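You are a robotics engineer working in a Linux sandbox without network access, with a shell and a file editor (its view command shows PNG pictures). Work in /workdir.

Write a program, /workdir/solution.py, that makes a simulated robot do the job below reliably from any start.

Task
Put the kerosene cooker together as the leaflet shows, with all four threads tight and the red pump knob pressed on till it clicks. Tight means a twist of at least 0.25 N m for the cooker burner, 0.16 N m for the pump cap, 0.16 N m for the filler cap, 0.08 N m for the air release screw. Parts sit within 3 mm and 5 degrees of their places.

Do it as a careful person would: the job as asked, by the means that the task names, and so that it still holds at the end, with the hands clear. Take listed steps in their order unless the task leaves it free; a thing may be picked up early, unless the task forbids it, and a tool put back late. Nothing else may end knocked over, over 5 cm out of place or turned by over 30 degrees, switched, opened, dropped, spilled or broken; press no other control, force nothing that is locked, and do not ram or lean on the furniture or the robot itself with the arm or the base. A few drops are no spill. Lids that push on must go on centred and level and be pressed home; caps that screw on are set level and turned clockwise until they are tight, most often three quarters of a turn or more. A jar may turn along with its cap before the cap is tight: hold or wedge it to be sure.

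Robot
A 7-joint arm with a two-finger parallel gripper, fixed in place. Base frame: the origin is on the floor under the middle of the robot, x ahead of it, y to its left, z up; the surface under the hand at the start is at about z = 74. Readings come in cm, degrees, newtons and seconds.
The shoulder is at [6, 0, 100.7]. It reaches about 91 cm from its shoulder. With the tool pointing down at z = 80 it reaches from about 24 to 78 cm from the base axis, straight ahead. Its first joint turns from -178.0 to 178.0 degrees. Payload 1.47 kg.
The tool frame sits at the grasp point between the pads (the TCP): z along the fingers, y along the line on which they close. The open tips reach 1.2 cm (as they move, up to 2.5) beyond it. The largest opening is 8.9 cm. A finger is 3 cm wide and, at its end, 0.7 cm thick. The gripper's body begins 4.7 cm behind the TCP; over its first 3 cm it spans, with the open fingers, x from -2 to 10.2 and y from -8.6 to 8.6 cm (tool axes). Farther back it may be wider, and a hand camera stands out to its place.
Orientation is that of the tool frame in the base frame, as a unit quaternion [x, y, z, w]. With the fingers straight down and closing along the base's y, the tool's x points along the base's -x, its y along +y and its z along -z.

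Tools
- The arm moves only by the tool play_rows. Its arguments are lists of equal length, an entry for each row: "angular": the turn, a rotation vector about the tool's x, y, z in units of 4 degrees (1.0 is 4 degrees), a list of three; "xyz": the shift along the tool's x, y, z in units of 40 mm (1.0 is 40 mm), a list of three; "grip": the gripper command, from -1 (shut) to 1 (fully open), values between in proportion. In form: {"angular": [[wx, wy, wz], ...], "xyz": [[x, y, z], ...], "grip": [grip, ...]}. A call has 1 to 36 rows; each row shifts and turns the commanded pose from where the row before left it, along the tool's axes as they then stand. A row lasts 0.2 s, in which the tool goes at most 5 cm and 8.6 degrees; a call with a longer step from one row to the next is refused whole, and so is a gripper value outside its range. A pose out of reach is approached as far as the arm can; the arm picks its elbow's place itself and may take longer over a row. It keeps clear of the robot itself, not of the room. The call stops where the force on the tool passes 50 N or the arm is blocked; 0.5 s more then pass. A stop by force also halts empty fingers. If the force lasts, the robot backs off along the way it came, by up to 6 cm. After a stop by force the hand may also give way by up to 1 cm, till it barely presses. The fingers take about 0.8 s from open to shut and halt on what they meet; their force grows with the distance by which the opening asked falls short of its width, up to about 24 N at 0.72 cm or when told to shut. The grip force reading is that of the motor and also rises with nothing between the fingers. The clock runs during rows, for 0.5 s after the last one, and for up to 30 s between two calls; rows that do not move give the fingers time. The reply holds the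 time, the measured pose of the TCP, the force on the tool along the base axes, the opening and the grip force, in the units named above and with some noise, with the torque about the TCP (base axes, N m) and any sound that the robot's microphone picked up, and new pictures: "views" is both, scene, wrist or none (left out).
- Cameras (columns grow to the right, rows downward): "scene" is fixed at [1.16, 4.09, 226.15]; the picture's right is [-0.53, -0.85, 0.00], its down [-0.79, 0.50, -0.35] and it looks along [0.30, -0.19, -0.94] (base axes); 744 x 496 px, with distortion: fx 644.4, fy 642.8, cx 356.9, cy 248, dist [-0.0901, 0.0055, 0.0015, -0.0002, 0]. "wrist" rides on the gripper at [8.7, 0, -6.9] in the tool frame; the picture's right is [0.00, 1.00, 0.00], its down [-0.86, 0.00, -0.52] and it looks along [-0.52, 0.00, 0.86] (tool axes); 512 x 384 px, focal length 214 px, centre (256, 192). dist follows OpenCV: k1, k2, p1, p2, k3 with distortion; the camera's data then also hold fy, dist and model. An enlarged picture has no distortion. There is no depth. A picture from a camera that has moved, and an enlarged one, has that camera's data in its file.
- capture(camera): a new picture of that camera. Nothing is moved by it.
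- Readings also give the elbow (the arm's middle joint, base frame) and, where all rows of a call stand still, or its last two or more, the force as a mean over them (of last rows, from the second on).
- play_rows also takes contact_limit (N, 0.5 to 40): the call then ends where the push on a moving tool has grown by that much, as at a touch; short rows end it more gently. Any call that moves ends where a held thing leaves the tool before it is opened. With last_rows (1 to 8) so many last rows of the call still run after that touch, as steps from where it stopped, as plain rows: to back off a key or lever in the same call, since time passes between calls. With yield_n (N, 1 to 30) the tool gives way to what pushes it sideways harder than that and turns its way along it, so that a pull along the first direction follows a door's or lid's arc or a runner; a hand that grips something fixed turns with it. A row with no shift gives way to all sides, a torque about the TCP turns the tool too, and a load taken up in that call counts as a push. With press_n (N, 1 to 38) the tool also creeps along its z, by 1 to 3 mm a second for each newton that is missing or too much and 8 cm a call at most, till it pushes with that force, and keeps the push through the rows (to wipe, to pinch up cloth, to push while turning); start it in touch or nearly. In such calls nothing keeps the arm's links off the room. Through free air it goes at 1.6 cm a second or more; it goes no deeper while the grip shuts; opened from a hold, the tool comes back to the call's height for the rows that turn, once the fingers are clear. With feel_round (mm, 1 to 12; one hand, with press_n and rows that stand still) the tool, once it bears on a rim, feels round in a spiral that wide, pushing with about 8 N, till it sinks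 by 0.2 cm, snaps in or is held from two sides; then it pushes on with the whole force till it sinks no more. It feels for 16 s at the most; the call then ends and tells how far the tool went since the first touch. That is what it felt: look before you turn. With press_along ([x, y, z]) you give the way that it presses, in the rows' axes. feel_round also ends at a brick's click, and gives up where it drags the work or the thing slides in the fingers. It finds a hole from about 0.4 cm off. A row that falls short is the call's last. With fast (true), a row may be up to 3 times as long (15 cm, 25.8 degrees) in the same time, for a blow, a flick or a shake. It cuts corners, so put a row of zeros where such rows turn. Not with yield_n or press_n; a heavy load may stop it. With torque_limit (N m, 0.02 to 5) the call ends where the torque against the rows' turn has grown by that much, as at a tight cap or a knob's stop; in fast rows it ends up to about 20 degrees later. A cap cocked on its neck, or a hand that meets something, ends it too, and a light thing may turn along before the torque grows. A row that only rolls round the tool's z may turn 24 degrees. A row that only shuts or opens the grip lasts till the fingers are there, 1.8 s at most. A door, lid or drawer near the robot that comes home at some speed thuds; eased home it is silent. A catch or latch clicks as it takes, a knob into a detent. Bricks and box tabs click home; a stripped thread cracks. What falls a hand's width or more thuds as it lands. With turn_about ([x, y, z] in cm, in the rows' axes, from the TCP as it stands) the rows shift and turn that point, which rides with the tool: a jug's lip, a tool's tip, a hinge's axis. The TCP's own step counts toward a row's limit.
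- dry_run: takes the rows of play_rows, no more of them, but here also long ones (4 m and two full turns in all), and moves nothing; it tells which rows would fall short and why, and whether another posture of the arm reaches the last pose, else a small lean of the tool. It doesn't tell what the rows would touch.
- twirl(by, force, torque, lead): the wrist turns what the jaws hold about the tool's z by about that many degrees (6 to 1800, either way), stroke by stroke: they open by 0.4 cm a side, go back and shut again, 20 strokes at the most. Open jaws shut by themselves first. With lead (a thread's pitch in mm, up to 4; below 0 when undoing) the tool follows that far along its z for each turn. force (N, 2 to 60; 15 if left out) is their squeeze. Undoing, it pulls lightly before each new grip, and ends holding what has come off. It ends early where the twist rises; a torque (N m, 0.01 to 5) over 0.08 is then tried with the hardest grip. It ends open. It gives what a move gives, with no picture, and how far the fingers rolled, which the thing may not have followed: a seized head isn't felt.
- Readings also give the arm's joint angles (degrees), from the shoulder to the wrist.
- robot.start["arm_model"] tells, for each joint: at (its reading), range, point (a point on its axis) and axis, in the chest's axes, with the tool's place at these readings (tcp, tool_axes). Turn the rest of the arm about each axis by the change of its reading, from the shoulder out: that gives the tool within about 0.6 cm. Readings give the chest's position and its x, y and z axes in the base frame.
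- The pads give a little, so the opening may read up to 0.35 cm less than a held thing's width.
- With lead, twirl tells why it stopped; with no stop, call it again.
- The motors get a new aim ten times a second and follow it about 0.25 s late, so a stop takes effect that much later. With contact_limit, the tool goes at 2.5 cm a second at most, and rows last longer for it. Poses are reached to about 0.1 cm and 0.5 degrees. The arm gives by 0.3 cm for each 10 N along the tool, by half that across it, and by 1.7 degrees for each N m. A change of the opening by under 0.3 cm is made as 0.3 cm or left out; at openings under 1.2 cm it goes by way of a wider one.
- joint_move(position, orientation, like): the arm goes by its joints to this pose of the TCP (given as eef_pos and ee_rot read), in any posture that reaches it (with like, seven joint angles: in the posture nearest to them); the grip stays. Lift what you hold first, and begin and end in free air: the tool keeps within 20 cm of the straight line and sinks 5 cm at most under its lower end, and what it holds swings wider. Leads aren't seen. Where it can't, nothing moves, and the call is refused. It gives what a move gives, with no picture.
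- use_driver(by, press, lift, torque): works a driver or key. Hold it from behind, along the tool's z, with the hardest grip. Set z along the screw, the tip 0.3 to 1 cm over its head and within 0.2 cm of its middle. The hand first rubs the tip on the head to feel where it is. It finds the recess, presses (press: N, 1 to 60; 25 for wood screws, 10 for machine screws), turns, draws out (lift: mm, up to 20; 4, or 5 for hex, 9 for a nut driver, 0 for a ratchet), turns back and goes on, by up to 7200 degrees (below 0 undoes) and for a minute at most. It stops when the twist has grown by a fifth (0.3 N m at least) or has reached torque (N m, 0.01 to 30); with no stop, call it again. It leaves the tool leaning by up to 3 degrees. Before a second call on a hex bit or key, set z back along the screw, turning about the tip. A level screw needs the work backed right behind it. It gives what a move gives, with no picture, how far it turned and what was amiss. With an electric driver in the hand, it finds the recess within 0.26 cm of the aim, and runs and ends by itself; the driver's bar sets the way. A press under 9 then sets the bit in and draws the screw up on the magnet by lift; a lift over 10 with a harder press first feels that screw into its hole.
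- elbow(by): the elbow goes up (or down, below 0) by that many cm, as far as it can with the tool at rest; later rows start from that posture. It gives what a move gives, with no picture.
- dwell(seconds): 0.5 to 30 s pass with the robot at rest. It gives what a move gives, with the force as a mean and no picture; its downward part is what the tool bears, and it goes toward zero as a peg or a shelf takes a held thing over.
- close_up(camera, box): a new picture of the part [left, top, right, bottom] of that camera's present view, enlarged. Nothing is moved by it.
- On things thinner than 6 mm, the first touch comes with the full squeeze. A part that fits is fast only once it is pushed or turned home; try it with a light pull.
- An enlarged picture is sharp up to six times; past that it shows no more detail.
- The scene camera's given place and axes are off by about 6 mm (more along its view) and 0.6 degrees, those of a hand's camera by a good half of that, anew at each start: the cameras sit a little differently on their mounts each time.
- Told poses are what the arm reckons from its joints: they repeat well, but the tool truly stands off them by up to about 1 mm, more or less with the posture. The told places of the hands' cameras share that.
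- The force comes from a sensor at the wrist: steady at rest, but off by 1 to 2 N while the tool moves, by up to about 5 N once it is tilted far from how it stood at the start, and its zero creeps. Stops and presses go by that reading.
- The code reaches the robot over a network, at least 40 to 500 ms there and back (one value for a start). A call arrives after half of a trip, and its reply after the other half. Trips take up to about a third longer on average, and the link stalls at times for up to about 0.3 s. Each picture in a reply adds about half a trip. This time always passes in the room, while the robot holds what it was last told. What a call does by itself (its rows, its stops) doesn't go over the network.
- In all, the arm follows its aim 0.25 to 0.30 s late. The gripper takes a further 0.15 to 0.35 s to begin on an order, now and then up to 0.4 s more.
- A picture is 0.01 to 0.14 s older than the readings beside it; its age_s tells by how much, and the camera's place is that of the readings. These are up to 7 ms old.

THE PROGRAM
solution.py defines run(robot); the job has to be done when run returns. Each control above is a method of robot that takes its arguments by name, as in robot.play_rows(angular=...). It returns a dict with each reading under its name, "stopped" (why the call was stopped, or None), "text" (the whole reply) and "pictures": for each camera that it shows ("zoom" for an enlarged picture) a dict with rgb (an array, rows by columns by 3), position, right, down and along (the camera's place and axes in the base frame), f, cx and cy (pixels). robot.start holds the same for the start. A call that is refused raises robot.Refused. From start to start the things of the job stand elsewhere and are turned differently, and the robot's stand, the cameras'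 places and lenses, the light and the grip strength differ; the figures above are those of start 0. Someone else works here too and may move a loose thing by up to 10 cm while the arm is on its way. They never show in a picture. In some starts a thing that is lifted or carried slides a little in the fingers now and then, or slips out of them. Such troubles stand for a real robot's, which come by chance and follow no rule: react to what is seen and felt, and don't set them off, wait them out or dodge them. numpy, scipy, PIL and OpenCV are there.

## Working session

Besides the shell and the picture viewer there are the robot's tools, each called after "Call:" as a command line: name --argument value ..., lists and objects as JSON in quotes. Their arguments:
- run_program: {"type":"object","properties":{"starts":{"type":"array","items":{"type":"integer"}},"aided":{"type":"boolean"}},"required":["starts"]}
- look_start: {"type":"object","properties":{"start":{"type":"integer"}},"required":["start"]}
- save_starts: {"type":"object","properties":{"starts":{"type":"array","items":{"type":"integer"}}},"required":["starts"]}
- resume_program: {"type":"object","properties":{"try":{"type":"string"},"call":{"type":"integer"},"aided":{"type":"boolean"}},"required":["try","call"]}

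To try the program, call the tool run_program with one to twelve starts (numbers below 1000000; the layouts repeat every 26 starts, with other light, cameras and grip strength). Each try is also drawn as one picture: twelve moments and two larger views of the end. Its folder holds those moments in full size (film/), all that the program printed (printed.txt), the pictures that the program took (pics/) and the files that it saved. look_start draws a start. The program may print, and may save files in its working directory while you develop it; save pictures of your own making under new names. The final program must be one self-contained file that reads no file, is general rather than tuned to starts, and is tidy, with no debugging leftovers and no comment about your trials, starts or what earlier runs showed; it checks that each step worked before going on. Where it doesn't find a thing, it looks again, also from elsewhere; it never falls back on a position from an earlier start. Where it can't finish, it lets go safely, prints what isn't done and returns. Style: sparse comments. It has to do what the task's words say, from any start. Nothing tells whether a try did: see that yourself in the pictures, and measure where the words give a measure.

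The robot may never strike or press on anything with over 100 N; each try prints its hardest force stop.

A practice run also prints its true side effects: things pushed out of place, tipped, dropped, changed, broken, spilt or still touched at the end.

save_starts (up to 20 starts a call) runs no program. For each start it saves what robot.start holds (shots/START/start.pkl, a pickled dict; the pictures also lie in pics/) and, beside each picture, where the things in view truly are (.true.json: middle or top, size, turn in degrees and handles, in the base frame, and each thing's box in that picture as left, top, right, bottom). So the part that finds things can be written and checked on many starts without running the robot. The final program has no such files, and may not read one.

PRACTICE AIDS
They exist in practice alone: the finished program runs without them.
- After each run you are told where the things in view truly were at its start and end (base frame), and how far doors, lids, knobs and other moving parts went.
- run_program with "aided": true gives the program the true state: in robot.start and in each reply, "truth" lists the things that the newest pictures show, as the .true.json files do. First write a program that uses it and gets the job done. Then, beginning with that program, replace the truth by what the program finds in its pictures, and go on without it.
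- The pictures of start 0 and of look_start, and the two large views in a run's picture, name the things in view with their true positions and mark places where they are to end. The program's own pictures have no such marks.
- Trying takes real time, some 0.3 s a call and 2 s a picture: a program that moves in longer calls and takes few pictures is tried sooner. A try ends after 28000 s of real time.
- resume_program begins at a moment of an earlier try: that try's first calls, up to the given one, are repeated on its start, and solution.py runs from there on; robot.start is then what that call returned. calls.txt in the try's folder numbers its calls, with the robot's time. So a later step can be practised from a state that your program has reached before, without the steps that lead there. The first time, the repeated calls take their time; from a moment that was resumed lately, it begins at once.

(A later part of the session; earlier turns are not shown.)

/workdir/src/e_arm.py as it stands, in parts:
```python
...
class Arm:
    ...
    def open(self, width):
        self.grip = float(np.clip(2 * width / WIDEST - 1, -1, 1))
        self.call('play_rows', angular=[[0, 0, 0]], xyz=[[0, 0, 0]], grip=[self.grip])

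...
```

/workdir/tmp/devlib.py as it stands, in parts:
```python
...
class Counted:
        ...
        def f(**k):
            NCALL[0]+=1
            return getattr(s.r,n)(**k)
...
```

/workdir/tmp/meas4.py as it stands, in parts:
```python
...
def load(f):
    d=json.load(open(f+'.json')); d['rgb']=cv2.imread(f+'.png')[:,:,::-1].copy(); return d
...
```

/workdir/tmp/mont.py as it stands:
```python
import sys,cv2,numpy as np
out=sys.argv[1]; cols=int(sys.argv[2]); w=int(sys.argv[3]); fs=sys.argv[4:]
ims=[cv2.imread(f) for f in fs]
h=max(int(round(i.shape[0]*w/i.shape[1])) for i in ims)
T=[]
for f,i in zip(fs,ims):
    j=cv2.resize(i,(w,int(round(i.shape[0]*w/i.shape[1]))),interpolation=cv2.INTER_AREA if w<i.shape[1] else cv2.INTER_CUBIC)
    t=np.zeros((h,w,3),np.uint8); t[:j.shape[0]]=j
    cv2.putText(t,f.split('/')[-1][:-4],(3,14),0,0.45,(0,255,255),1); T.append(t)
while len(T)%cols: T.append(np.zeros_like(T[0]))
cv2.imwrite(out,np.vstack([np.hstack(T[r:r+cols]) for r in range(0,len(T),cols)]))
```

```bash
cd /workdir; ls -ld --time-style=full-iso runs/018*; ls -l --time-style=full-iso runs/018*/log.txt; tmp/L runs/018_start59 220 | head -60
```

```text
drwxr-xr-x 4 agent agent 12288 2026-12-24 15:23:57.782959678 +0000 runs/018_start53
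drwxr-xr-x 4 agent agent  4096 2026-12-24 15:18:06.782946849 +0000 runs/018_start59
drwxr-xr-x 4 agent agent  4096 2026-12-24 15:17:35.830945717 +0000 runs/018_start72
-rw-r--r-- 1 agent agent 66870 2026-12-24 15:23:24.798958472 +0000 runs/018_start53/log.txt
-rw-r--r-- 1 agent agent 21684 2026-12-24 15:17:48.603313394 +0000 runs/018_start59/log.txt
-rw-r--r-- 1 agent agent 47653 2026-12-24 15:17:18.790945095 +0000 runs/018_start72/log.txt
-- note ['body'] ('missing', [], {'body': [53.9, 40.2]}) 12.4cpu
-- calibrate ([-0.13, -0.23, -0.76, -0.09, 0.14, -0.07], [54.11, 40.32], -153.15) 5.2cpu
-- note ['leaflet', 'holder', 'block', 'pan support', 'knob', 'burner', 'spirit cup', 'pump cap', 'air screw', 'wind ring', 'outer cap', 'filler cap', 'inner cap'] ('missing', ['filler cap'], {'body': [54.1, 40.3], 'leaf
-- note ['filler cap'] ('missing', [], {'body': [54.1, 40.3], 'leaflet': [55.2, -7.9], 'leg 1': [33.5, 57.9], 'leg 2': [29.1, 61.0], 'leg 3': [24.8, 64.1], 'leg 4': [20.5, 67.3], 'holder': [27.0, 62.6], 'plunger': [60.9,
## saved prepared 100
== spirit cup
-- plan spirit cup [66.0, 84.0, 77.0, -6.0, 34.0] 0.4cpu
  fit 1 spirit cup score 0.71 n 162 x [-0.06, 0.07] at [40.63, 76.73, 74.0]
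  fit 2 spirit cup score 0.67 n 162 x [0.0, -0.02] at [40.63, 76.71, 74.0]
    . 110 185.1s rows 6 {'contact_limit': 6} [40.29, 76.3, 76.98] F [0.2, -0.5, 0.2] M [0.05, 0.01, 0.03] o 7.01 0.1  
  fit 3 spirit cup score 0.66 n 160 x [0.01, -0.11] at [40.5, 76.68, 78.95]
  fit 4 spirit cup score 0.7 n 160 x [-0.03, -0.11, 0.05, 0.13] at [40.5, 76.68, 78.89]
  fit 5 spirit cup score 0.59 n 160 x [0.0, -0.0] at [54.02, 40.37, 87.46]
  fit 6 spirit cup score 0.61 n 160 x [-0.03, 0.0, 0.04, -0.08] at [54.02, 40.37, 87.41]
  fit 7 stud score 0.2 n 24 x [0.49, 0.31] at [54.6, 40.63, 74.0]
!! TROUBLE spirit cup the body is not where it was
## saved trouble 118
-- note ['body'] ('missing', ['body'], {'body': [54.1, 40.3], 'leaflet': [55.2, -7.9], 'leg 1': [33.5, 57.9], 'leg 2': [29.1, 61.0], 'leg 3': [24.8, 64.1], 'leg 4': [20.5, 67.3], 'holder': [27.0, 62.6], 'plunger': [60.9,
-- note ['body'] ('missing', [], {'body': [54.1, 40.3], 'leaflet': [55.2, -7.9], 'leg 1': [33.5, 57.9], 'leg 2': [29.1, 61.0], 'leg 3': [24.8, 64.1], 'leg 4': [20.5, 67.3], 'holder': [27.0, 62.6], 'plunger': [60.9, 11.9]
  fit 8 spirit cup score 0.61 n 159 x [-0.0, -0.01] at [54.27, 40.25, 87.33]
  fit 9 spirit cup score 0.63 n 159 x [-0.04, -0.01, 0.06, -0.69] at [54.26, 40.23, 87.26]
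  fit 10 stud score 0.28 n 8 x [-0.06, 0.01] at [54.08, 40.35, 74.0]
!! TROUBLE spirit cup the body is not where it was
## saved trouble 173
-- note ['body'] ('missing', ['body'], {'body': [54.1, 40.3], 'leaflet': [55.2, -7.9], 'leg 1': [33.5, 57.9], 'leg 2': [29.1, 61.0], 'leg 3': [24.8, 64.1], 'leg 4': [20.5, 67.3], 'holder': [27.0, 62.6], 'plunger': [60.9,
-- note ['body'] ('missing', [], {'body': [54.1, 40.3], 'leaflet': [55.2, -7.9], 'leg 1': [33.5, 57.9], 'leg 2': [29.1, 61.0], 'leg 3': [24.8, 64.1], 'leg 4': [20.5, 67.3], 'holder': [27.0, 62.6], 'plunger': [60.9, 11.9]
  fit 11 spirit cup score 0.59 n 159 x [0.01, 0.0] at [54.39, 40.4, 87.46]
  fit 12 spirit cup score 0.61 n 159 x [-0.03, 0.0, 0.05, -0.65] at [54.37, 40.39, 87.4]
  fit 13 stud score 0.21 n 43 x [-0.04, 0.0] at [54.08, 40.35, 74.0]
!! TROUBLE spirit cup the body is not where it was
## saved trouble 229
-- note ['body'] ('missing', ['body'], {'body': [54.1, 40.3], 'leaflet': [55.2, -7.9], 'leg 1': [33.5, 57.9], 'leg 2': [29.1, 61.0], 'leg 3': [24.8, 64.1], 'leg 4': [20.5, 67.3], 'holder': [27.0, 62.6], 'plunger': [60.9,
-- note ['body'] ('missing', [], {'body': [54.1, 40.3], 'leaflet': [55.2, -7.9], 'leg 1': [33.5, 57.9], 'leg 2': [29.1, 61.0], 'leg 3': [24.8, 64.1], 'leg 4': [20.5, 67.3], 'holder': [27.0, 62.6], 'plunger': [60.9, 11.9]
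  fit 14 spirit cup score 0.6 n 160 x [0.01, 0.01] at [54.09, 40.31, 87.26]
  fit 15 spirit cup score 0.62 n 159 x [-0.04, 0.0, 0.07, -0.91] at [54.07, 40.29, 87.19]
  fit 16 stud score 0.27 n 31 x [0.18, -0.45] at [54.32, 39.89, 74.0]
!! TROUBLE spirit cup the body is not where it was
## saved trouble 285
-- note ['body'] ('missing', ['body'], {'body': [54.1, 40.3], 'leaflet': [55.2, -7.9], 'leg 1': [33.5, 57.9], 'leg 2': [29.1, 61.0], 'leg 3': [24.8, 64.1], 'leg 4': [20.5, 67.3], 'holder': [27.0, 62.6], 'plunger': [60.9,
-- note ['body'] ('missing', [], {'body': [54.2, 40.3], 'leaflet': [55.2, -7.9], 'leg 1': [33.5, 57.9], 'leg 2': [29.1, 61.0], 'leg 3': [24.8, 64.1], 'leg 4': [20.5, 67.3], 'holder': [27.0, 62.6], 'plunger': [60.9, 11.9]
  fit 17 spirit cup score 0.59 n 159 x [0.01, -0.0] at [54.17, 40.27, 87.32]
  fit 18 spirit cup score 0.43 n 159 x [-0.04, -0.0, 0.09, -1.46] at [54.14, 40.25, 87.23]
  fit 19 stud score 0.29 n 11 x [-0.07, 0.03] at [54.09, 40.36, 74.0]
Traceback (most recent call last):
  File "solution.py", line 1433, in run
    try: _run(robot)
         ~~~~^^^^^^^
  File "solution.py", line 1368, in run
    job.do(part)
    ~~~~~~^^^^^^
  File "solution.py", line 1423, in do
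    log('==',part.name); _do(self,part); save(self,'done '+part.name)
                         ~~~^^^^^^^^^^^
  File "solution.py", line 1361, in do
    raise trouble
  File "solution.py", line 1357, in do
    return self.fit(part)
           ~~~~~~~~^^^^^^
  File "solution.py", line 1332, in fit
    self.put_on(part)
```

```bash
cd /workdir; tmp/L runs/018_start72 200 | grep -v "torque_limit" | head -150
```

```text
-- note ['body'] ('missing', [], {'body': [47.5, 31.0]}) 9.4cpu
-- calibrate ([0.13, -0.05, -0.77, -0.21, 0.31, -0.37], [47.73, 30.72], 41.76) 5.0cpu
-- note ['leaflet', 'holder', 'block', 'pan support', 'knob', 'burner', 'spirit cup', 'pump cap', 'air screw', 'wind ring', 'outer cap', 'filler cap', 'inner cap'] ('missing', [], {'body': [47.7, 30.7
  fit 1 stud score 0.66 n 66 x [0.02, -0.01] at [47.75, 30.7, 74.0]
    . 69 105.6s rows 24 {'contact_limit': 6} [47.79, 30.75, 80.42] F [-0.1, -0.2, 0.2] M [0.02, -0.02, 0.0] o 3.87 0.1  
## saved prepared 73
== spirit cup
-- plan spirit cup [53.0, 62.0, 76.0, 52.0, 0.0] 0.1cpu
  fit 2 spirit cup score 0.75 n 162 x [0.03, 0.01] at [43.37, 49.57, 74.0]
  fit 3 spirit cup score 0.7 n 162 x [0.03, -0.02] at [43.4, 49.55, 74.0]
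    . 81 126.6s rows 9 {'contact_limit': 6} [43.39, 49.59, 76.42] F [-0.3, -0.2, 0.0] M [0.03, -0.05, 0.0] o 7.05 0.0  
  fit 4 spirit cup score 0.6 n 156 x [-0.01, -0.0] at [43.42, 49.51, 78.98]
  fit 5 spirit cup score 0.61 n 156 x [0.01, -0.0, -0.04, 0.79] at [43.41, 49.55, 79.02]
!! TROUBLE spirit cup stopped on the way (stopped in row 4: the held thing left the tool; the commanded pose is now the measured one)
## saved trouble 86
-- note ['spirit cup'] ('missing', [], {'body': [45.6, 29.4], 'leaflet': [61.0, -15.3], 'leg 1': [34.9, 58.4], 'leg 2': [29.9, 60.2], 'leg 3': [24.9, 62.1], 'leg 4': [19.9, 63.9], 'holder': [27.4, 61.
-- plan spirit cup [53.0, 62.0, 76.0, 52.0, 0.0] 0.1cpu
  fit 6 spirit cup score 0.75 n 162 x [0.02, -0.01] at [43.32, 49.73, 74.0]
  fit 7 spirit cup score 0.69 n 162 x [0.0, 0.01] at [43.33, 49.74, 74.0]
    . 112 165.1s rows 9 {'contact_limit': 6} [43.35, 49.72, 76.48] F [-0.2, -0.4, 0.1] M [0.05, -0.05, 0.0] o 7.05 0.1  
  fit 8 spirit cup score 0.59 n 156 x [-0.03, -0.01] at [43.32, 49.74, 78.97]
  fit 9 spirit cup score 0.6 n 156 x [-0.04, -0.01, -0.01, 0.86] at [43.32, 49.75, 78.98]
  fit 10 spirit cup score 0.65 n 156 x [0.01, 0.0] at [45.58, 29.29, 87.52]
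  fit 11 spirit cup score 0.64 n 156 x [-0.01, -0.0, 0.02, -0.43] at [45.56, 29.28, 87.5]
  fit 12 stud score 0.62 n 68 x [0.06, 0.09] at [45.66, 29.46, 74.13]
    . 123 184.2s rows 20 {'contact_limit': 5} [45.6, 29.42, 81.67] F [-0.8, -0.5, 0.6] M [0.01, -0.07, 0.0] o 5.28 27.5  ['stopped in row 20: the force on the tool chang']
  fit 13 spirit cup score 0.57 n 155 x [-0.03, 0.03] at [45.64, 29.48, 79.32]
## saved done spirit cup 128
== burner
-- plan burner [87.0, 53.0, 81.0, 3.0, 0.0] 0.1cpu
  fit 14 burner score 0.71 n 186 x [0.03, -0.04] at [8.91, 53.38, 74.0]
  fit 15 burner score 0.04 n 184 x [-0.28, 0.42] at [8.64, 53.8, 74.0]
!! TROUBLE burner the burner is not where it was
## saved trouble 135
-- note ['burner'] ('missing', [], {'body': [45.7, 29.5], 'leaflet': [61.0, -15.3], 'leg 1': [34.9, 58.4], 'leg 2': [29.9, 60.2], 'leg 3': [24.9, 62.1], 'leg 4': [19.9, 63.9], 'holder': [27.4, 61.1], 
-- plan burner [81.0, 55.0, 81.0, 9.0, 0.0] 0.1cpu
  fit 16 burner score 0.73 n 187 x [0.01, -0.01] at [14.95, 54.18, 74.0]
  fit 17 burner score 0.69 n 184 x [0.02, -0.02] at [14.97, 54.17, 74.0]
    . 161 226.6s rows 9 {'contact_limit': 6} [14.91, 54.16, 80.73] F [-0.3, -0.2, 0.1] M [0.03, -0.06, 0.0] o 6.2 0.1  
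  fit 18 burner score 0.66 n 163 x [-0.01, -0.07] at [14.9, 54.14, 79.05]
  fit 19 burner score 0.66 n 163 x [-0.03, -0.07, 0.02, -0.11] at [14.9, 54.11, 79.03]
  fit 20 burner score 0.64 n 163 x [-0.0, 0.0] at [45.47, 29.36, 87.8]
  fit 21 burner score 0.64 n 163 x [-0.0, 0.0, 0.0, -0.01] at [45.46, 29.36, 87.8]
  fit 22 stud score 0.5 n 24 x [0.02, -0.01] at [45.68, 29.45, 74.13]
    . 172 245.7s rows 14 {'contact_limit': 5} [45.58, 29.37, 86.9] F [-3.2, -1.4, 1.0] M [0.05, -0.01, -0.01] o 4.52 27.0  ['stopped in row 12: the force on the tool chang']
  fit 23 burner score 0.7 n 186 x [-0.19, -0.07] at [45.5, 29.37, 79.62]
## saved done burner 211
== inner cap
-- plan inner cap [55.0, 48.0, 78.0, 5.0, 0.0] 0.1cpu
  fit 24 inner cap score 0.68 n 98 x [0.04, -0.05] at [33.41, 39.11, 74.0]
  fit 25 inner cap score 0.67 n 98 x [0.04, -0.0] at [33.45, 39.11, 74.0]
    . 219 337.6s rows 7 {'contact_limit': 6} [33.46, 39.18, 77.87] F [-0.2, -0.4, -0.3] M [0.07, -0.04, 0.0] o 4.0 0.1  
  fit 26 inner cap score 0.6 n 88 x [0.01, -0.06] at [33.38, 39.11, 79.01]
  fit 27 inner cap score 0.6 n 88 x [-0.03, -0.06, 0.04, -0.54] at [33.35, 39.06, 78.97]
  fit 28 inner cap score 0.54 n 86 x [0.23, 0.03] at [45.63, 29.45, 90.05]
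  fit 29 inner cap score 0.57 n 89 x [-0.03, -0.0, 0.26, -0.66] at [45.4, 29.29, 89.79]
  fit 30 burner score 0.63 n 177 x [-0.06, -0.06] at [45.62, 29.39, 79.62]
    . 230 354.2s rows 17 {'contact_limit': 5} [45.55, 29.33, 88.25] F [1.1, 0.2, 0.5] M [0.05, -0.06, 0.0] o 2.37 27.4  ['stopped in row 15: the force on the tool chang']
  fit 31 inner cap score 0.72 n 98 x [-0.11, -0.07] at [45.51, 29.32, 84.22]
## saved done inner cap 235
== outer cap
-- plan outer cap [58.0, 40.0, 78.0, 2.0, 0.0] 0.1cpu
  fit 32 outer cap score 0.65 n 152 x [0.01, -0.07] at [27.04, 33.4, 74.0]
  fit 33 outer cap score 0.63 n 152 x [0.0, 0.0] at [27.04, 33.41, 74.0]
    . 243 371.1s rows 10 {'contact_limit': 6} [27.1, 33.47, 77.88] F [-0.2, -0.4, -0.2] M [0.06, -0.04, 0.0] o 5.36 0.1  
  fit 34 outer cap score 0.63 n 147 x [-0.02, 0.01] at [26.99, 33.31, 79.0]
  fit 35 outer cap score 0.65 n 147 x [0.01, 0.01, -0.04, -0.16] at [27.01, 33.34, 79.04]
  fit 36 outer cap score 0.62 n 146 x [-0.0, -0.0] at [45.4, 29.4, 92.08]
  fit 37 outer cap score 0.64 n 146 x [0.03, 0.0, -0.04, -0.2] at [45.41, 29.41, 92.12]
  fit 38 burner score 0.67 n 166 x [-0.06, -0.04] at [45.57, 29.35, 79.62]
    . 254 391.3s rows 26 {'contact_limit': 5} [45.68, 29.41, 87.99] F [-0.6, -0.5, 0.4] M [0.06, -0.05, -0.01] o 3.76 27.7  ['stopped in row 26: the force on the tool chang']
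  fit 39 outer cap score 0.64 n 152 x [0.06, 0.07] at [45.63, 29.42, 84.22]
## saved done outer cap 259
== wind ring
-- plan wind ring [67.0, 47.0, 77.0, -7.0, 0.0] 0.1cpu
  fit 40 wind ring score 0.76 n 158 x [0.04, -0.04] at [24.23, 43.45, 74.0]
  fit 41 wind ring score 0.72 n 158 x [-0.0, 0.04] at [24.23, 43.49, 74.0]
    . 274 416.2s rows 11 {'contact_limit': 6} [24.21, 43.44, 77.0] F [0.0, -0.4, -0.1] M [0.06, 0.0, 0.0] o 7.16 0.0  
  fit 42 wind ring score 0.62 n 154 x [-0.02, -0.02] at [24.13, 43.56, 79.0]
  fit 43 wind ring score 0.62 n 154 x [0.01, -0.01, -0.03, 0.51] at [24.15, 43.59, 79.03]
  fit 44 wind ring score 0.62 n 154 x [0.02, -0.0] at [45.47, 29.16, 93.93]
  fit 45 wind ring score 0.63 n 154 x [0.03, 0.0, -0.03, 0.57] at [45.49, 29.18, 93.96]
  fit 46 burner score 0.63 n 116 x [0.0, -0.01] at [45.57, 29.34, 79.62]
    . 285 437.9s rows 32 {'contact_limit': 5} [45.53, 29.38, 86.8] F [0.0, -0.3, 0.4] M [0.05, -0.03, 0.0] o 5.49 27.0  ['stopped in row 31: the force on the tool chang']
  fit 47 wind ring score 0.62 n 151 x [0.03, 0.12] at [45.59, 29.46, 83.92]
## saved done wind ring 290
== leg 1
-- plan leg 1 [64.0, 65.0, 87.0, 6.0, -0.0] 0.1cpu
  fit 48 leg 1 score 0.73 n 93 x [0.05, -0.01] at [34.95, 58.37, 74.6]
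  fit 49 leg 1 score 0.67 n 93 x [0.0, 0.01] at [34.95, 58.38, 74.6]
    . 300 459.0s rows 16 {'contact_limit': 6} [34.9, 58.39, 87.36] F [-0.1, -0.3, 0.1] M [0.05, -0.03, -0.01] o 2.79 0.0  
  fit 50 leg 1 score 0.58 n 110 x [-0.02, -0.05] at [34.96, 58.35, 79.59]
  fit 51 leg 1 score 0.59 n 110 x [-0.09, -0.05, 0.07, 0.24] at [34.95, 58.33, 79.52]
  fit 52 leg 1 score 0.68 n 112 x [0.0, -0.02] at [44.79, 18.8, 83.63]
  fit 53 leg 1 score 0.68 n 112 x [0.06, -0.01, -0.05, -0.38] at [44.77, 18.79, 83.68]
  fit 54 socket 1 score 0.75 n 55 x [0.01, 0.04] at [44.92, 18.8, 74.03]
    . 318 489.0s rows 35 {'contact_limit': 5} [44.88, 18.8, 88.0] F [-0.6, -0.4, 0.7] M [0.06, 0.02, 0.0] o 1.2 27.9  ['stopped in row 34: the force on the tool chang']
  fit 55 leg 1 score 0.66 n 89 x [-0.07, -0.06] at [44.85, 18.74, 75.23]
## saved done leg 1 323
== leg 2
-- plan leg 2 [68.0, 65.0, 87.0, 1.0, -0.0] 0.1cpu
  fit 56 leg 1 score 0.75 n 93 x [0.08, -0.0] at [29.98, 60.22, 74.6]
  fit 57 leg 1 score 0.69 n 93 x [0.01, -0.01] at [29.99, 60.21, 74.6]
    . 335 512.6s rows 17 {'contact_limit': 6} [29.95, 60.21, 87.42] F [0.1, -0.5, 0.3] M [0.07, 0.01, 0.0] o 2.76 0.1  
  fit 58 leg 1 score 0.7 n 116 x [-0.02, -0.04] at [29.95, 60.12, 79.59]
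  fit 59 leg 1 score 0.69 n 115 x [-0.0, -0.04, -0.02, -0.03] at [29.96, 60.14, 79.61]
  fit 60 leg 1 score 0.68 n 110 x [-0.0, -0.0] at [34.87, 30.03, 83.64]
  fit 61 leg 1 score 0.66 n 114 x [0.08, -0.0, -0.07, -0.29] at [34.89, 30.04, 83.71]
  fit 62 socket 1 score 0.75 n 55 x [0.03, 0.02] at [35.02, 30.05, 73.93]
    . 350 537.6s rows 35 {'contact_limit': 5} [35.02, 30.04, 88.05] F [-0.6, -0.9, 1.0] M [0.08, 0.01, 0.0] o 1.2 27.9  ['stopped in row 33: the force on the tool chang']
  fit 63 leg 1 score 0.68 n 89 x [-0.07, -0.05] at [34.96, 30.01, 75.13]
## saved done leg 2 355
== leg 3
-- plan leg 3 [73.0, 65.0, 87.0, -3.0, -0.0] 0.1cpu
  fit 64 leg 1 score 0.76 n 93 x [0.04, 0.03] at [24.93, 62.09, 74.6]
  fit 65 leg 1 score 0.69 n 93 x [-0.02, -0.01] at [24.91, 62.08, 74.6]
    . 363 556.2s rows 17 {'contact_limit': 6} [24.92, 62.08, 87.48] F [0.2, -0.3, 0.1] M [0.05, 0.02, 0.0] o 2.76 0.1  
  fit 66 leg 1 score 0.72 n 110 x [-0.03, 0.0] at [24.8, 62.0, 79.55]
  fit 67 leg 1 score 0.73 n 110 x [0.02, 0.0, -0.04, -0.24] at [24.8, 62.0, 79.59]
  fit 68 leg 1 score 0.65 n 110 x [-0.0, 0.0] at [56.06, 28.69, 84.13]
  fit 69 leg 1 score 0.66 n 110 x [0.07, 0.0, -0.06, -0.34] at [56.06, 28.69, 84.2]
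  fit 70 socket 1 score 0.71 n 55 x [0.1, -0.04] at [56.29, 28.71, 74.33]
    . 374 579.7s rows 35 {'contact_limit': 5} [56.28, 28.69, 88.08] F [-0.1, -0.5, 0.7] M [0.1, -0.03, 0.0] o 1.2 28.4  ['stopped in row 35: the force on the tool chang']
  fit 71 leg 1 score 0.58 n 89 x [0.04, -0.01] at [56.33, 28.69, 75.52]
## saved done leg 3 379
== leg 4
-- plan leg 4 [78.0, 65.0, 87.0, 7.0, 0.0] 0.1cpu
  fit 72 leg 1 score 0.76 n 93 x [0.05, 0.02] at [19.94, 63.92, 74.6]
  fit 73 leg 1 score 0.71 n 93 x [0.02, 0.0] at [19.96, 63.92, 74.6]
    . 387 599.9s rows 17 {'contact_limit': 6} [19.98, 64.01, 87.42] F [0.2, -0.4, 0.1] M [0.06, 0.03, -0.01] o 2.76 0.1  
!! TROUBLE leg 4 the leg 4 is not where it was
## saved trouble 390
-- note ['leg 4'] ('missing', [], {'body': [45.7, 29.4], 'leaflet': [61.0, -15.3], 'leg 1': [45.1, 18.8], 'leg 2': [35.1, 30.0], 'leg 3': [56.3, 28.7], 'leg 4': [19.9, 63.9], 'holder': [27.4, 61.1], '
-- plan leg 4 [78.0, 65.0, 92.0, 7.0, 0.0] 0.1cpu
  fit 74 leg 1 score 0.22 n 116 x [-0.0, 0.11] at [19.92, 63.97, 79.6]
!! TROUBLE leg 4 the leg 4 is not where it was
## saved trouble 413
-- note ['leg 4'] ('missing', [], {'body': [45.7, 29.4], 'leaflet': [61.0, -15.3], 'leg 1': [45.1, 18.8], 'leg 2': [35.1, 30.0], 'leg 3': [56.3, 28.7], 'leg 4': [19.9, 63.9], 'holder': [27.4, 61.1], '
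-- plan leg 4 [78.0, 65.0, 92.0, 7.0, 0.0] 0.1cpu
  fit 75 leg 1 score 0.24 n 116 x [0.02, 0.44] at [19.94, 64.29, 79.6]
!! TROUBLE leg 4 the leg 4 is not where it was
## saved trouble 436
-- note ['leg 4'] ('missing', [], {'body': [45.7, 29.4], 'leaflet': [61.0, -15.3], 'leg 1': [45.1, 18.8], 'leg 2': [35.1, 30.0], 'leg 3': [56.3, 28.7], 'leg 4': [19.9, 63.9], 'holder': [27.4, 61.1], '
-- plan leg 4 [78.0, 65.0, 92.0, 7.0, 0.0] 0.1cpu
  fit 76 leg 1 score 0.24 n 116 x [0.01, 0.5] at [19.93, 64.36, 79.6]
!! TROUBLE leg 4 the leg 4 is not where it was
## saved trouble 459
-- note ['leg 4'] ('missing', [], {'body': [45.7, 29.4], 'leaflet': [61.0, -15.3], 'leg 1': [45.1, 18.8], 'leg 2': [35.1, 30.0], 'leg 3': [56.3, 28.7], 'leg 4': [19.9, 63.9], 'holder': [27.4, 61.1], '
-- plan leg 4 [78.0, 65.0, 92.0, 7.0, 0.0] 0.1cpu
  fit 77 leg 1 score 0.22 n 116 x [0.0, 0.51] at [19.92, 64.37, 79.6]
```

```bash
cd /workdir; tmp/L runs/018_start53 200 | grep -v "torque_limit\|fit .*score 0.[67].* x \[[-0.]*0[0-9]*, [-0.]*0[0-9]*\]\|saved\|contact_limit': 6" | head -120; grep -B3 -A3 "left the tool" runs/018_start72/log.txt | cut -c1-250; sed -n '/ 387 /,/ 391 /p' runs/018_start72/log.txt | cut -c1-250
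```

```text
-- note ['body'] ('missing', [], {'body': [66.2, 2.9]}) 9.2cpu
-- calibrate ([0.14, 0.11, 0.41, 0.3, 0.26, 0.01], [66.23, 2.67], -71.66) 4.6cpu
-- note ['leaflet', 'holder', 'block', 'pan support', 'knob', 'burner', 'spirit cup', 'pump cap', 'air screw', 'wind ring', 'outer cap', 'filler cap', 'inner cap'] ('missing', [], {'body': [66.2, 2.7]
== spirit cup
-- plan spirit cup [-6.0, 42.0, 76.0, -24.0, -0.0] 0.1cpu
  fit 4 spirit cup score 0.58 n 158 x [-0.01, -0.09] at [47.89, -4.47, 78.91]
  fit 5 spirit cup score 0.61 n 158 x [-0.05, -0.09, 0.02, 0.96] at [47.87, -4.46, 78.89]
  fit 6 spirit cup score 0.58 n 159 x [0.01, 0.0] at [62.72, 2.7, 87.43]
  fit 7 spirit cup score 0.63 n 158 x [-0.05, 0.0, 0.07, -0.61] at [62.66, 2.7, 87.36]
  fit 8 stud score 0.36 n 68 x [0.15, -0.12] at [62.9, 2.55, 74.01]
!! TROUBLE spirit cup the body is not where it was
-- note ['body'] ('missing', [], {'body': [62.8, 2.5], 'leaflet': [31.7, -41.9], 'leg 1': [64.3, 18.6], 'leg 2': [63.4, 23.8], 'leg 3': [62.5, 29.1], 'leg 4': [61.6, 34.3], 'holder': [62.9, 26.5], 'pl
  fit 9 spirit cup score 0.57 n 159 x [-0.0, -0.0] at [62.81, 2.58, 87.34]
  fit 10 spirit cup score 0.61 n 158 x [-0.05, 0.0, 0.05, -0.25] at [62.75, 2.58, 87.29]
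    . 128 187.1s rows 20 {'contact_limit': 5} [62.87, 2.53, 81.73] F [0.9, 0.6, 0.7] M [0.03, 0.06, 0.0] o 5.28 24.0  ['stopped in row 20: the force on the tool chang']
== burner
-- plan burner [6.0, 42.0, 81.0, -6.0, 0.0] 0.1cpu
  fit 16 burner score 0.62 n 161 x [-0.01, -0.03, 0.04, -0.19] at [47.25, 4.58, 78.87]
  fit 17 burner score 0.59 n 161 x [-0.0, -0.01] at [62.83, 2.49, 87.8]
  fit 18 burner score 0.6 n 160 x [-0.02, -0.0, 0.02, 0.1] at [62.82, 2.49, 87.78]
    . 156 224.9s rows 14 {'contact_limit': 5} [62.86, 2.57, 86.94] F [0.0, 0.0, 0.4] M [0.01, 0.05, 0.01] o 4.48 24.3  ['stopped in row 13: the force on the tool chang']
  fit 20 burner score 0.65 n 186 x [-0.1, 0.06] at [62.74, 2.64, 79.5]
== inner cap
-- plan inner cap [21.0, 47.0, 78.0, -6.0, 0.0] 0.1cpu
  fit 21 inner cap score 0.31 n 98 x [1.19, 0.48] at [51.29, 17.68, 74.0]
!! TROUBLE inner cap the inner cap is not where it was
-- note ['inner cap'] ('missing', [], {'body': [62.8, 2.6], 'leaflet': [31.7, -41.9], 'leg 1': [64.3, 18.6], 'leg 2': [63.4, 23.8], 'leg 3': [62.5, 29.1], 'leg 4': [61.6, 34.3], 'holder': [62.9, 26.5]
-- plan inner cap [21.0, 47.0, 78.0, -6.0, 0.0] 0.1cpu
  fit 22 inner cap score 0.32 n 98 x [1.21, 0.32] at [51.3, 17.52, 74.0]
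!! TROUBLE inner cap the inner cap is not where it was
-- note ['inner cap'] ('missing', [], {'body': [62.8, 2.6], 'leaflet': [31.7, -41.9], 'leg 1': [64.3, 18.6], 'leg 2': [63.4, 23.8], 'leg 3': [62.5, 29.1], 'leg 4': [61.6, 34.3], 'holder': [62.9, 26.5]
-- plan inner cap [21.0, 47.0, 78.0, -6.0, 0.0] 0.1cpu
  fit 26 inner cap score 0.65 n 89 x [-0.04, -0.01, 0.07, -0.51] at [50.04, 17.27, 78.92]
  fit 28 inner cap score 0.63 n 88 x [-0.04, 0.0, 0.04, -0.05] at [62.82, 2.55, 89.77]
    . 255 366.2s rows 17 {'contact_limit': 5} [62.8, 2.62, 88.02] F [0.3, -0.6, 0.6] M [0.09, 0.07, -0.01] o 2.37 23.6  ['stopped in row 17: the force on the tool chang']
== outer cap
-- plan outer cap [18.0, 82.0, 78.0, -3.0, 28.0] 0.4cpu
  fit 31 outer cap score 0.74 n 152 x [0.03, 0.1] at [84.24, 25.6, 74.0]
  fit 34 outer cap score 0.76 n 149 x [-0.01, -0.02, 0.04, 0.05] at [84.27, 25.63, 78.96]
  fit 36 outer cap score 0.75 n 149 x [-0.04, 0.0, 0.05, -0.01] at [62.76, 2.68, 91.92]
    . 280 405.9s rows 26 {'contact_limit': 5} [62.41, 2.59, 88.44] F [-0.1, -0.5, 0.5] M [0.07, 0.02, 0.04] o 3.77 24.2  ['stopped in row 26: the force on the tool chang']
== wind ring
-- plan wind ring [46.0, 59.0, 77.0, -1.0, -0.0] 0.1cpu
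  fit 39 wind ring score 0.7 n 158 x [0.02, 0.15] at [47.31, 42.58, 74.0]
  fit 41 wind ring score 0.59 n 158 x [0.04, -0.01] at [47.33, 42.63, 79.0]
  fit 42 wind ring score 0.64 n 158 x [-0.01, -0.01, 0.03, 0.48] at [47.31, 42.6, 78.97]
  fit 43 wind ring score 0.59 n 158 x [-0.01, 0.0] at [62.8, 2.74, 94.07]
  fit 44 wind ring score 0.63 n 158 x [-0.05, -0.0, 0.03, 0.41] at [62.77, 2.74, 94.04]
    . 308 451.3s rows 32 {'contact_limit': 5} [62.67, 2.62, 86.72] F [0.1, 0.0, 1.1] M [0.0, 0.01, 0.0] o 5.6 23.2  ['stopped in row 29: the force on the tool chang']
== leg 1
-- plan leg 1 [18.0, 61.0, 87.0, 7.0, -0.0] 0.1cpu
  fit 47 leg 1 score 0.71 n 93 x [0.04, 0.13] at [64.31, 18.7, 74.6]
  fit 49 leg 1 score 0.53 n 112 x [0.0, -0.05] at [64.26, 18.77, 79.62]
  fit 50 leg 1 score 0.56 n 115 x [0.03, -0.05, -0.03, -0.37] at [64.23, 18.75, 79.65]
  fit 52 leg 1 score 0.71 n 108 x [0.0, -0.02, 0.0, -0.37] at [52.6, 5.78, 83.68]
    . 332 488.6s rows 35 {'contact_limit': 5} [52.78, 5.83, 88.07] F [0.2, -0.4, 0.3] M [0.05, 0.02, 0.0] o 1.2 23.7  ['stopped in row 34: the force on the tool chang']
== leg 2
-- plan leg 2 [23.0, 62.0, 87.0, 2.0, -0.0] 0.1cpu
  fit 58 leg 1 score 0.69 n 107 x [0.01, -0.03, 0.01, -0.23] at [63.41, 23.93, 79.6]
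  fit 60 leg 1 score 0.65 n 108 x [-0.03, 0.0, 0.02, -0.21] at [65.88, 12.67, 83.67]
    . 356 525.9s rows 35 {'contact_limit': 5} [66.1, 12.72, 87.95] F [0.6, 0.4, 0.3] M [-0.04, 0.04, 0.0] o 1.2 24.5  ['stopped in row 35: the force on the tool chang']
== leg 3
-- plan leg 3 [27.0, 64.0, 87.0, -3.0, -0.0] 0.1cpu
  fit 63 leg 1 score 0.72 n 93 x [0.05, 0.16] at [62.54, 29.25, 74.6]
  fit 66 leg 1 score 0.7 n 108 x [-0.01, -0.03, 0.02, -0.26] at [62.5, 29.25, 79.59]
  fit 68 leg 1 score 0.71 n 110 x [-0.04, 0.01, 0.01, -0.44] at [59.33, -7.44, 83.68]
    . 380 565.3s rows 35 {'contact_limit': 5} [59.47, -7.55, 87.9] F [0.9, 0.5, 0.0] M [0.02, -0.07, -0.01] o 1.2 23.5  ['stopped in row 34: the force on the tool chang']
== leg 4
-- plan leg 4 [32.0, 65.0, 87.0, -7.0, -0.0] 0.1cpu
  fit 71 leg 1 score 0.72 n 93 x [0.08, 0.14] at [61.68, 34.48, 74.6]
  fit 74 leg 1 score 0.66 n 109 x [-0.01, -0.06, 0.03, -0.2] at [61.55, 34.43, 79.46]
  fit 75 leg 1 score 0.53 n 110 x [0.01, -0.0] at [73.08, -0.55, 83.72]
  fit 76 leg 1 score 0.55 n 110 x [-0.02, -0.0, 0.01, -0.32] at [72.99, -0.55, 83.71]
    . 406 609.2s rows 35 {'contact_limit': 5} [72.93, -0.66, 87.96] F [0.8, 0.0, 0.7] M [0.02, 0.06, 0.0] o 1.2 23.8  ['stopped in row 35: the force on the tool chang']
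  fit 78 leg 1 score 0.55 n 89 x [0.01, 0.03] at [72.9, -0.57, 75.2]
== pan support
-- plan pan support [-25.0, 68.0, 77.0, -58.0, 15.0] 0.3cpu
  fit 79 pan support score 0.64 n 474 x [0.07, 0.06, 0.07] at [68.28, -32.98, 74.0]
  fit 80 pan support score 0.66 n 390 x [0.0, -0.01, -0.05] at [68.29, -32.99, 74.0]
  fit 81 pan support score 0.54 n 240 x [-0.06, -0.03] at [68.26, -32.97, 78.97]
  fit 82 pan support score 0.62 n 244 x [-0.08, -0.06, 0.1, 0.02] at [68.29, -32.96, 78.87]
  fit 84 pan support score 0.64 n 248 x [-0.01, 0.06, -0.02, -0.38] at [62.88, 2.54, 96.32]
  fit 88 spigot score 0.8 n 52 x [-0.05, 0.03] at [72.84, -0.57, 75.2]
    . 437 657.6s rows 18 {'contact_limit': 5} [58.52, 0.37, 91.24] F [0.2, -0.1, -2.2] M [-0.03, -0.01, 0.02] o 0.6 23.7  ['stopped in row 18: the force on the tool chang']
  fit 89 pan support score 0.67 n 468 x [0.03, -0.03, 0.01] at [62.77, 2.61, 88.0]
== air screw
-- plan air screw [-24.0, 44.0, 77.0, -46.0, 8.0] 0.2cpu
  fit 90 air screw score 0.65 n 96 x [0.04, -0.04, -0.54] at [47.11, -20.14, 75.21]
  fit 91 air screw score 0.64 n 95 x [0.03, 0.02, 0.09] at [47.13, -20.11, 75.21]
  fit 92 air screw score 0.63 n 104 x [-0.1, 0.0] at [47.09, -20.05, 80.18]
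  fit 93 air screw score 0.64 n 105 x [-0.23, -0.01, 0.14, -0.78] at [47.06, -19.95, 80.0]
  fit 95 air screw score 0.67 n 158 x [-0.11, -0.01, 0.13, -0.88] at [47.35, 30.04, 80.17]
    . 459 696.9s rows 9 {'contact_limit': 4} [45.96, 29.03, 76.74] F [0.1, 0.1, 0.3] M [-0.01, 0.0, 0.0] o 3.0 24.1  ['stopped in row 8: the force on the tool change']
  fit 96 air screw score 0.65 n 167 x [-0.01, -0.02, -0.06] at [47.42, 30.08, 75.21]
  fit 97 air screw score 0.65 n 165 x [-0.01, 0.01, 0.13] at [47.41, 30.09, 75.21]
  fit 99 air screw score 0.66 n 164 x [-0.05, -0.05, 0.12, -2.43] at [47.44, 30.09, 80.0]
    . 477 725.5s rows 16 {'contact_limit': 3} [48.13, 30.62, 77.11] F [-0.1, -0.3, 0.4] M [0.02, 0.02, 0.0] o 3.0 23.7  ['stopped in row 11: the force on the tool chang']
-- plan air screw [36.0, 50.0, 78.0, 0.0, 0.0] 0.1cpu
  fit 100 air screw score 0.65 n 136 x [0.05, 0.02, -1.11] at [46.8, 29.65, 74.0]
  fit 101 air screw score 0.59 n 134 x [0.01, 0.02, -0.93] at [46.81, 29.67, 74.0]
  fit 102 air screw score 0.59 n 137 x [-0.01, -0.01] at [46.75, 29.67, 79.0]
  fit 103 air screw score 0.64 n 130 x [-0.19, -0.02, 0.21, 1.77] at [46.64, 29.6, 78.79]
  fit 104 air screw score 0.59 n 135 x [0.01, 0.01] at [64.75, -15.73, 90.82]
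  fit 105 air screw score 0.63 n 137 x [-0.2, 0.0, 0.23, 2.12] at [64.61, -15.68, 90.59]
    . 498 757.0s rows 11 {'contact_limit': 5} [64.84, -15.69, 89.45] F [0.2, -0.3, 0.4] M [-0.01, 0.05, -0.01] o 3.0 23.4  ['stopped in row 8: the force on the tool change']
  fit 107 air screw score 0.69 n 149 x [-0.03, -0.09, 0.46] at [64.83, -15.74, 85.2]
== filler cap
-- plan filler cap [-38.0, 82.0, 77.0, 8.0, 34.0] 0.3cpu
  fit 108 filler cap score 0.59 n 90 x [0.13, 0.06] at [70.9, -51.25, 74.0]
  fit 110 filler cap score 0.53 n 87 x [0.0, -0.05] at [70.94, -51.21, 79.04]
  fit 111 filler cap score 0.58 n 87 x [-0.08, -0.05, 0.08, -0.9] at [70.9, -51.18, 78.93]
  fit 112 filler cap score 0.51 n 87 x [-0.01, -0.01] at [70.36, -12.77, 90.77]
  fit 113 filler cap score 0.56 n 87 x [-0.07, -0.01, 0.06, -0.43] at [70.33, -12.77, 90.68]
  fit 114 filler score 0.0 n 0 x [0.0, 0.0] at [70.37, -12.81, 74.0]
!! TROUBLE filler cap the body is not where it was
-- note ['body'] ('missing', ['body'], {'body': [62.9, 2.7], 'leaflet': [31.7, -41.9], 'leg 1': [52.8, 5.9], 'leg 2': [66.1, 12.8], 'leg 3': [59.6, -7.4], 'leg 4': [73.0, -0.5], 'holder': [62.9, 26.5]
-- note ['body'] ('missing', [], {'body': [62.8, 2.6], 'leaflet': [31.7, -41.9], 'leg 1': [52.6, 5.8], 'leg 2': [66.0, 12.7], 'leg 3': [59.6, -7.6], 'leg 4': [72.9, -0.6], 'holder': [62.9, 26.5], 'plu
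  fit 115 filler cap score 0.52 n 87 x [-0.0, 0.0] at [70.29, -12.89, 90.82]
  fit 116 filler cap score 0.57 n 87 x [-0.07, 0.0, 0.07, -0.42] at [70.26, -12.88, 90.72]
  fit 117 filler score 0.0 n 0 x [0.0, 0.0] at [70.31, -12.91, 74.0]
    . 84 131.3s dwell   [43.41, 49.57, 81.43] F [-0.26, -0.21, -0.03] M [0.04, -0.04, -0.01] o 5.28 27.4  
  fit 4 spirit cup score 0.6 n 156 x [-0.01, -0.0] at [43.42, 49.51, 78.98]
  fit 5 spirit cup score 0.61 n 156 x [0.01, -0.0, -0.04, 0.79] at [43.41, 49.55, 79.02]
    . 86 134.4s rows 13  [43.81, 48.09, 89.89] F [-0.2, -0.4, -0.3] M [0.06, -0.03, 0.0] o 0.0 7.8 ['q', 47, 31, 6, 86, -4, 63, -46] ['stopped in row 4: the held thing left the tool; the commanded pose is now the measured one']
!! TROUBLE spirit cup stopped on the way (stopped in row 4: the held thing left the tool; the commanded pose is now the measured one)
## saved trouble 86
    . 87 136.7s rows 8  [43.77, 48.07, 97.86] F [0.1, -0.3, -0.2] M [0.05, 0.0, 0.0] o 0.0 21.4  
    . 88 137.8s dwell   [43.78, 48.07, 97.87] F [0.08, -0.32, -0.04] M [0.05, 0.01, 0.0] o 0.0 21.2  
--
  fit 73 leg 1 score 0.71 n 93 x [0.02, 0.0] at [19.96, 63.92, 74.6]
    . 387 599.9s rows 17 {'contact_limit': 6} [19.98, 64.01, 87.42] F [0.2, -0.4, 0.1] M [0.06, 0.03, -0.01] o 2.76 0.1  
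    . 388 601.4s rows 1  [19.98, 64.01, 87.41] F [0.25, -0.44, 0.11] M [0.06, 0.04, -0.01] o 1.2 27.9  
    . 389 603.0s rows 5  [19.94, 63.95, 92.42] F [0.1, -0.5, -0.3] M [0.08, 0.0, -0.01] o 0.0 23.1  ['stopped in row 5: the held thing left the tool; the commanded pose is now the measured one']
    . 390 604.1s dwell   [19.94, 63.95, 92.41] F [0.08, -0.55, -0.15] M [0.08, 0.01, -0.01] o 0.0 22.9  
!! TROUBLE leg 4 the leg 4 is not where it was
## saved trouble 390
    . 387 599.9s rows 17 {'contact_limit': 6} [19.98, 64.01, 87.42] F [0.2, -0.4, 0.1] M [0.06, 0.03, -0.01] o 2.76 0.1  
    . 388 601.4s rows 1  [19.98, 64.01, 87.41] F [0.25, -0.44, 0.11] M [0.06, 0.04, -0.01] o 1.2 27.9  
    . 389 603.0s rows 5  [19.94, 63.95, 92.42] F [0.1, -0.5, -0.3] M [0.08, 0.0, -0.01] o 0.0 23.1  ['stopped in row 5: the held thing left the tool; the commanded pose is now the measured one']
    . 390 604.1s dwell   [19.94, 63.95, 92.41] F [0.08, -0.55, -0.15] M [0.08, 0.01, -0.01] o 0.0 22.9  
!! TROUBLE leg 4 the leg 4 is not where it was
## saved trouble 390
    . 391 606.3s rows 8  [19.93, 63.88, 100.37] F [0.0, -0.6, -0.4] M [0.08, 0.01, -0.01] o 0.0 23.1  
```

```bash
cd /workdir; python3 tmp/mont.py tmp/a.png 4 400 runs/018_start53/f0{08,11,21,22,23,24}_0*.jpg runs/018_start53/f1{03,14}_0*.jpg runs/018_start59/f0{07,13,05}_0*.jpg runs/018_start72/f029_0*.jpg;  grep "fit 2[1-4] \|fit 11 " runs/018_start53/log.txt; grep -h "note.*inner cap" runs/018_start53/log.txt | grep -o "'inner cap': [^]]*"
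```

```text
  fit 11 stud score 0.67 n 68 x [0.03, 0.06] at [62.87, 2.59, 74.0]
  fit 21 inner cap score 0.31 n 98 x [1.19, 0.48] at [51.29, 17.68, 74.0]
  fit 22 inner cap score 0.32 n 98 x [1.21, 0.32] at [51.3, 17.52, 74.0]
  fit 23 inner cap score 0.62 n 98 x [0.04, 0.09] at [50.14, 17.26, 74.0]
  fit 24 inner cap score 0.61 n 98 x [-0.01, 0.02] at [50.13, 17.27, 74.0]
'inner cap': [50.1, 17.2
'inner cap': [50.1, 17.2
'inner cap': [50.1, 17.2
'inner cap': [50.1, 17.2
'inner cap': [62.9, 2.7
'inner cap': [62.8, 2.6
'inner cap': [62.8, 2.6
'inner cap': [62.8, 2.6
'inner cap': [62.8, 2.6
```

View /workdir/tmp/a.png

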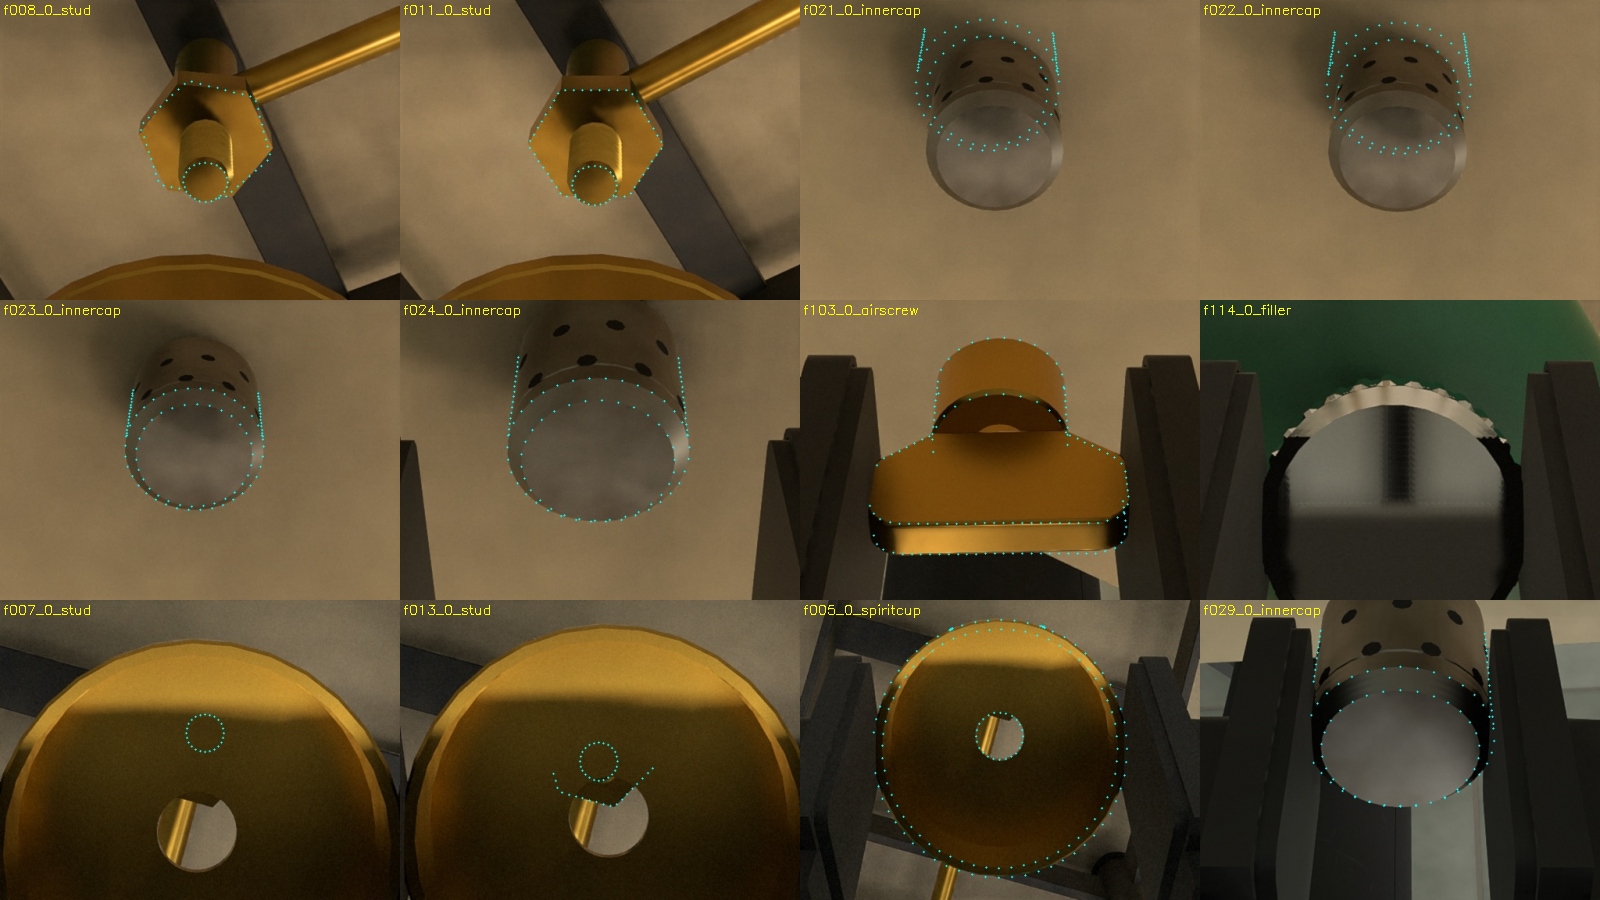

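```bash
cd /workdir; ls runs/018_start53/pics | tail -70 | tr '\n' ' '; grep -n "saved trouble" runs/018_start53/log.txt; cat runs/018_start53/pics/$(ls runs/018_start53/pics | grep json | tail -1); sed -n '560,590p' runs/018_start53/calls.txt
```

```text
689_zoom.json 689_zoom.png 690_zoom.json 690_zoom.png 691_zoom.json 691_zoom.png 692_zoom.json 692_zoom.png 693_zoom.json 693_zoom.png 696_zoom.json 696_zoom.png 697_zoom.json 697_zoom.png 702_zoom.json 702_zoom.png 703_zoom.json 703_zoom.png 704_zoom.json 704_zoom.png 705_zoom.json 705_zoom.png 706_zoom.json 706_zoom.png 707_zoom.json 707_zoom.png 710_zoom.json 710_zoom.png 711_zoom.json 711_zoom.png 712_zoom.json 712_zoom.png 713_zoom.json 713_zoom.png 714_zoom.json 714_zoom.png 715_zoom.json 715_zoom.png 719_zoom.json 719_zoom.png 720_zoom.json 720_zoom.png 725_zoom.json 725_zoom.png 726_zoom.json 726_zoom.png 727_zoom.json 727_zoom.png 728_zoom.json 728_zoom.png 729_zoom.json 729_zoom.png 730_zoom.json 730_zoom.png 733_zoom.json 733_zoom.png 734_zoom.json 734_zoom.png 735_zoom.json 735_zoom.png 736_zoom.json 736_zoom.png 737_zoom.json 737_zoom.png 738_zoom.json 738_zoom.png 741_zoom.json 741_zoom.png 742_zoom.json 742_zoom.png 58:## saved trouble 96
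160:## saved trouble 198
173:## saved trouble 219
570:## saved trouble 573
593:## saved trouble 627
607:## saved trouble 649
621:## saved trouble 671
{"position": [72.89, -13.18, 104.56], "right": [-0.047, -0.9989, -0.0041], "down": [-0.9978, 0.0471, -0.0473], "along": [0.0474, 0.0018, -0.9989], "f": 1282.8, "cx": 273.7, "cy": -57.0, "age_s": 0.032}560 876.4 s dwell
561 876.4 s close_up
562 878.0 s play_rows
563 879.1 s dwell
564 879.1 s close_up
565 881.3 s play_rows
566 882.8 s play_rows
567 884.4 s play_rows
568 885.4 s dwell
569 885.5 s close_up
570 891.0 s play_rows
571 892.0 s dwell
572 892.1 s close_up
573 893.0 s close_up
574 895.4 s play_rows
575 896.4 s dwell
576 898.7 s play_rows
577 899.7 s dwell
578 899.8 s close_up
579 899.9 s close_up
580 900.0 s close_up
581 900.1 s close_up
582 900.2 s close_up
583 900.3 s close_up
584 902.9 s play_rows
585 904.0 s dwell
586 904.1 s close_up
587 904.2 s close_up
588 904.3 s close_up
589 904.4 s close_up
590 904.5 s close_up
```

```bash
cd /workdir; python3 - <<'EOF'
import cv2,numpy as np,glob,json
def mos(d,n):
    t=[cv2.imread(f'{d}/pics/{i:03d}_zoom.png') for i in range(n,n+6)]
    return cv2.resize(np.vstack([np.hstack(t[i:i+2]) for i in (0,2,4)]),None,fx=.4,fy=.4,interpolation=cv2.INTER_AREA)
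def groups(d):
    ns=sorted(int(f.split('/')[-1][:3]) for f in glob.glob(d+'/pics/*_zoom.png'))
    return [n for n in ns if all(n+i in ns for i in range(6)) and n-1 not in ns and abs(json.load(open(f'{d}/pics/{n:03d}_zoom.json'))['f']-684)<20]
g=groups('runs/018_start53'); print(g); h=groups('runs/018_start59'); print(h)
a=[n for n in g if n>600][:2]; b=[n for n in h if n>118][:2]
cv2.imwrite('tmp/a.png',np.hstack([mos('runs/018_start53',n) for n in a]+[mos('runs/018_start59',n) for n in b]))
EOF
```

```text
[5, 14, 23, 33, 117, 125, 229, 237, 251, 259, 625, 633, 641, 649, 657, 665, 680, 688, 702, 710, 725, 733]
[4, 13, 22, 101, 111, 144, 152, 161, 169, 178, 188, 203, 213, 221, 230, 238, 248, 263, 273, 281, 289, 298, 307, 322, 331, 340, 348, 356, 366]
```

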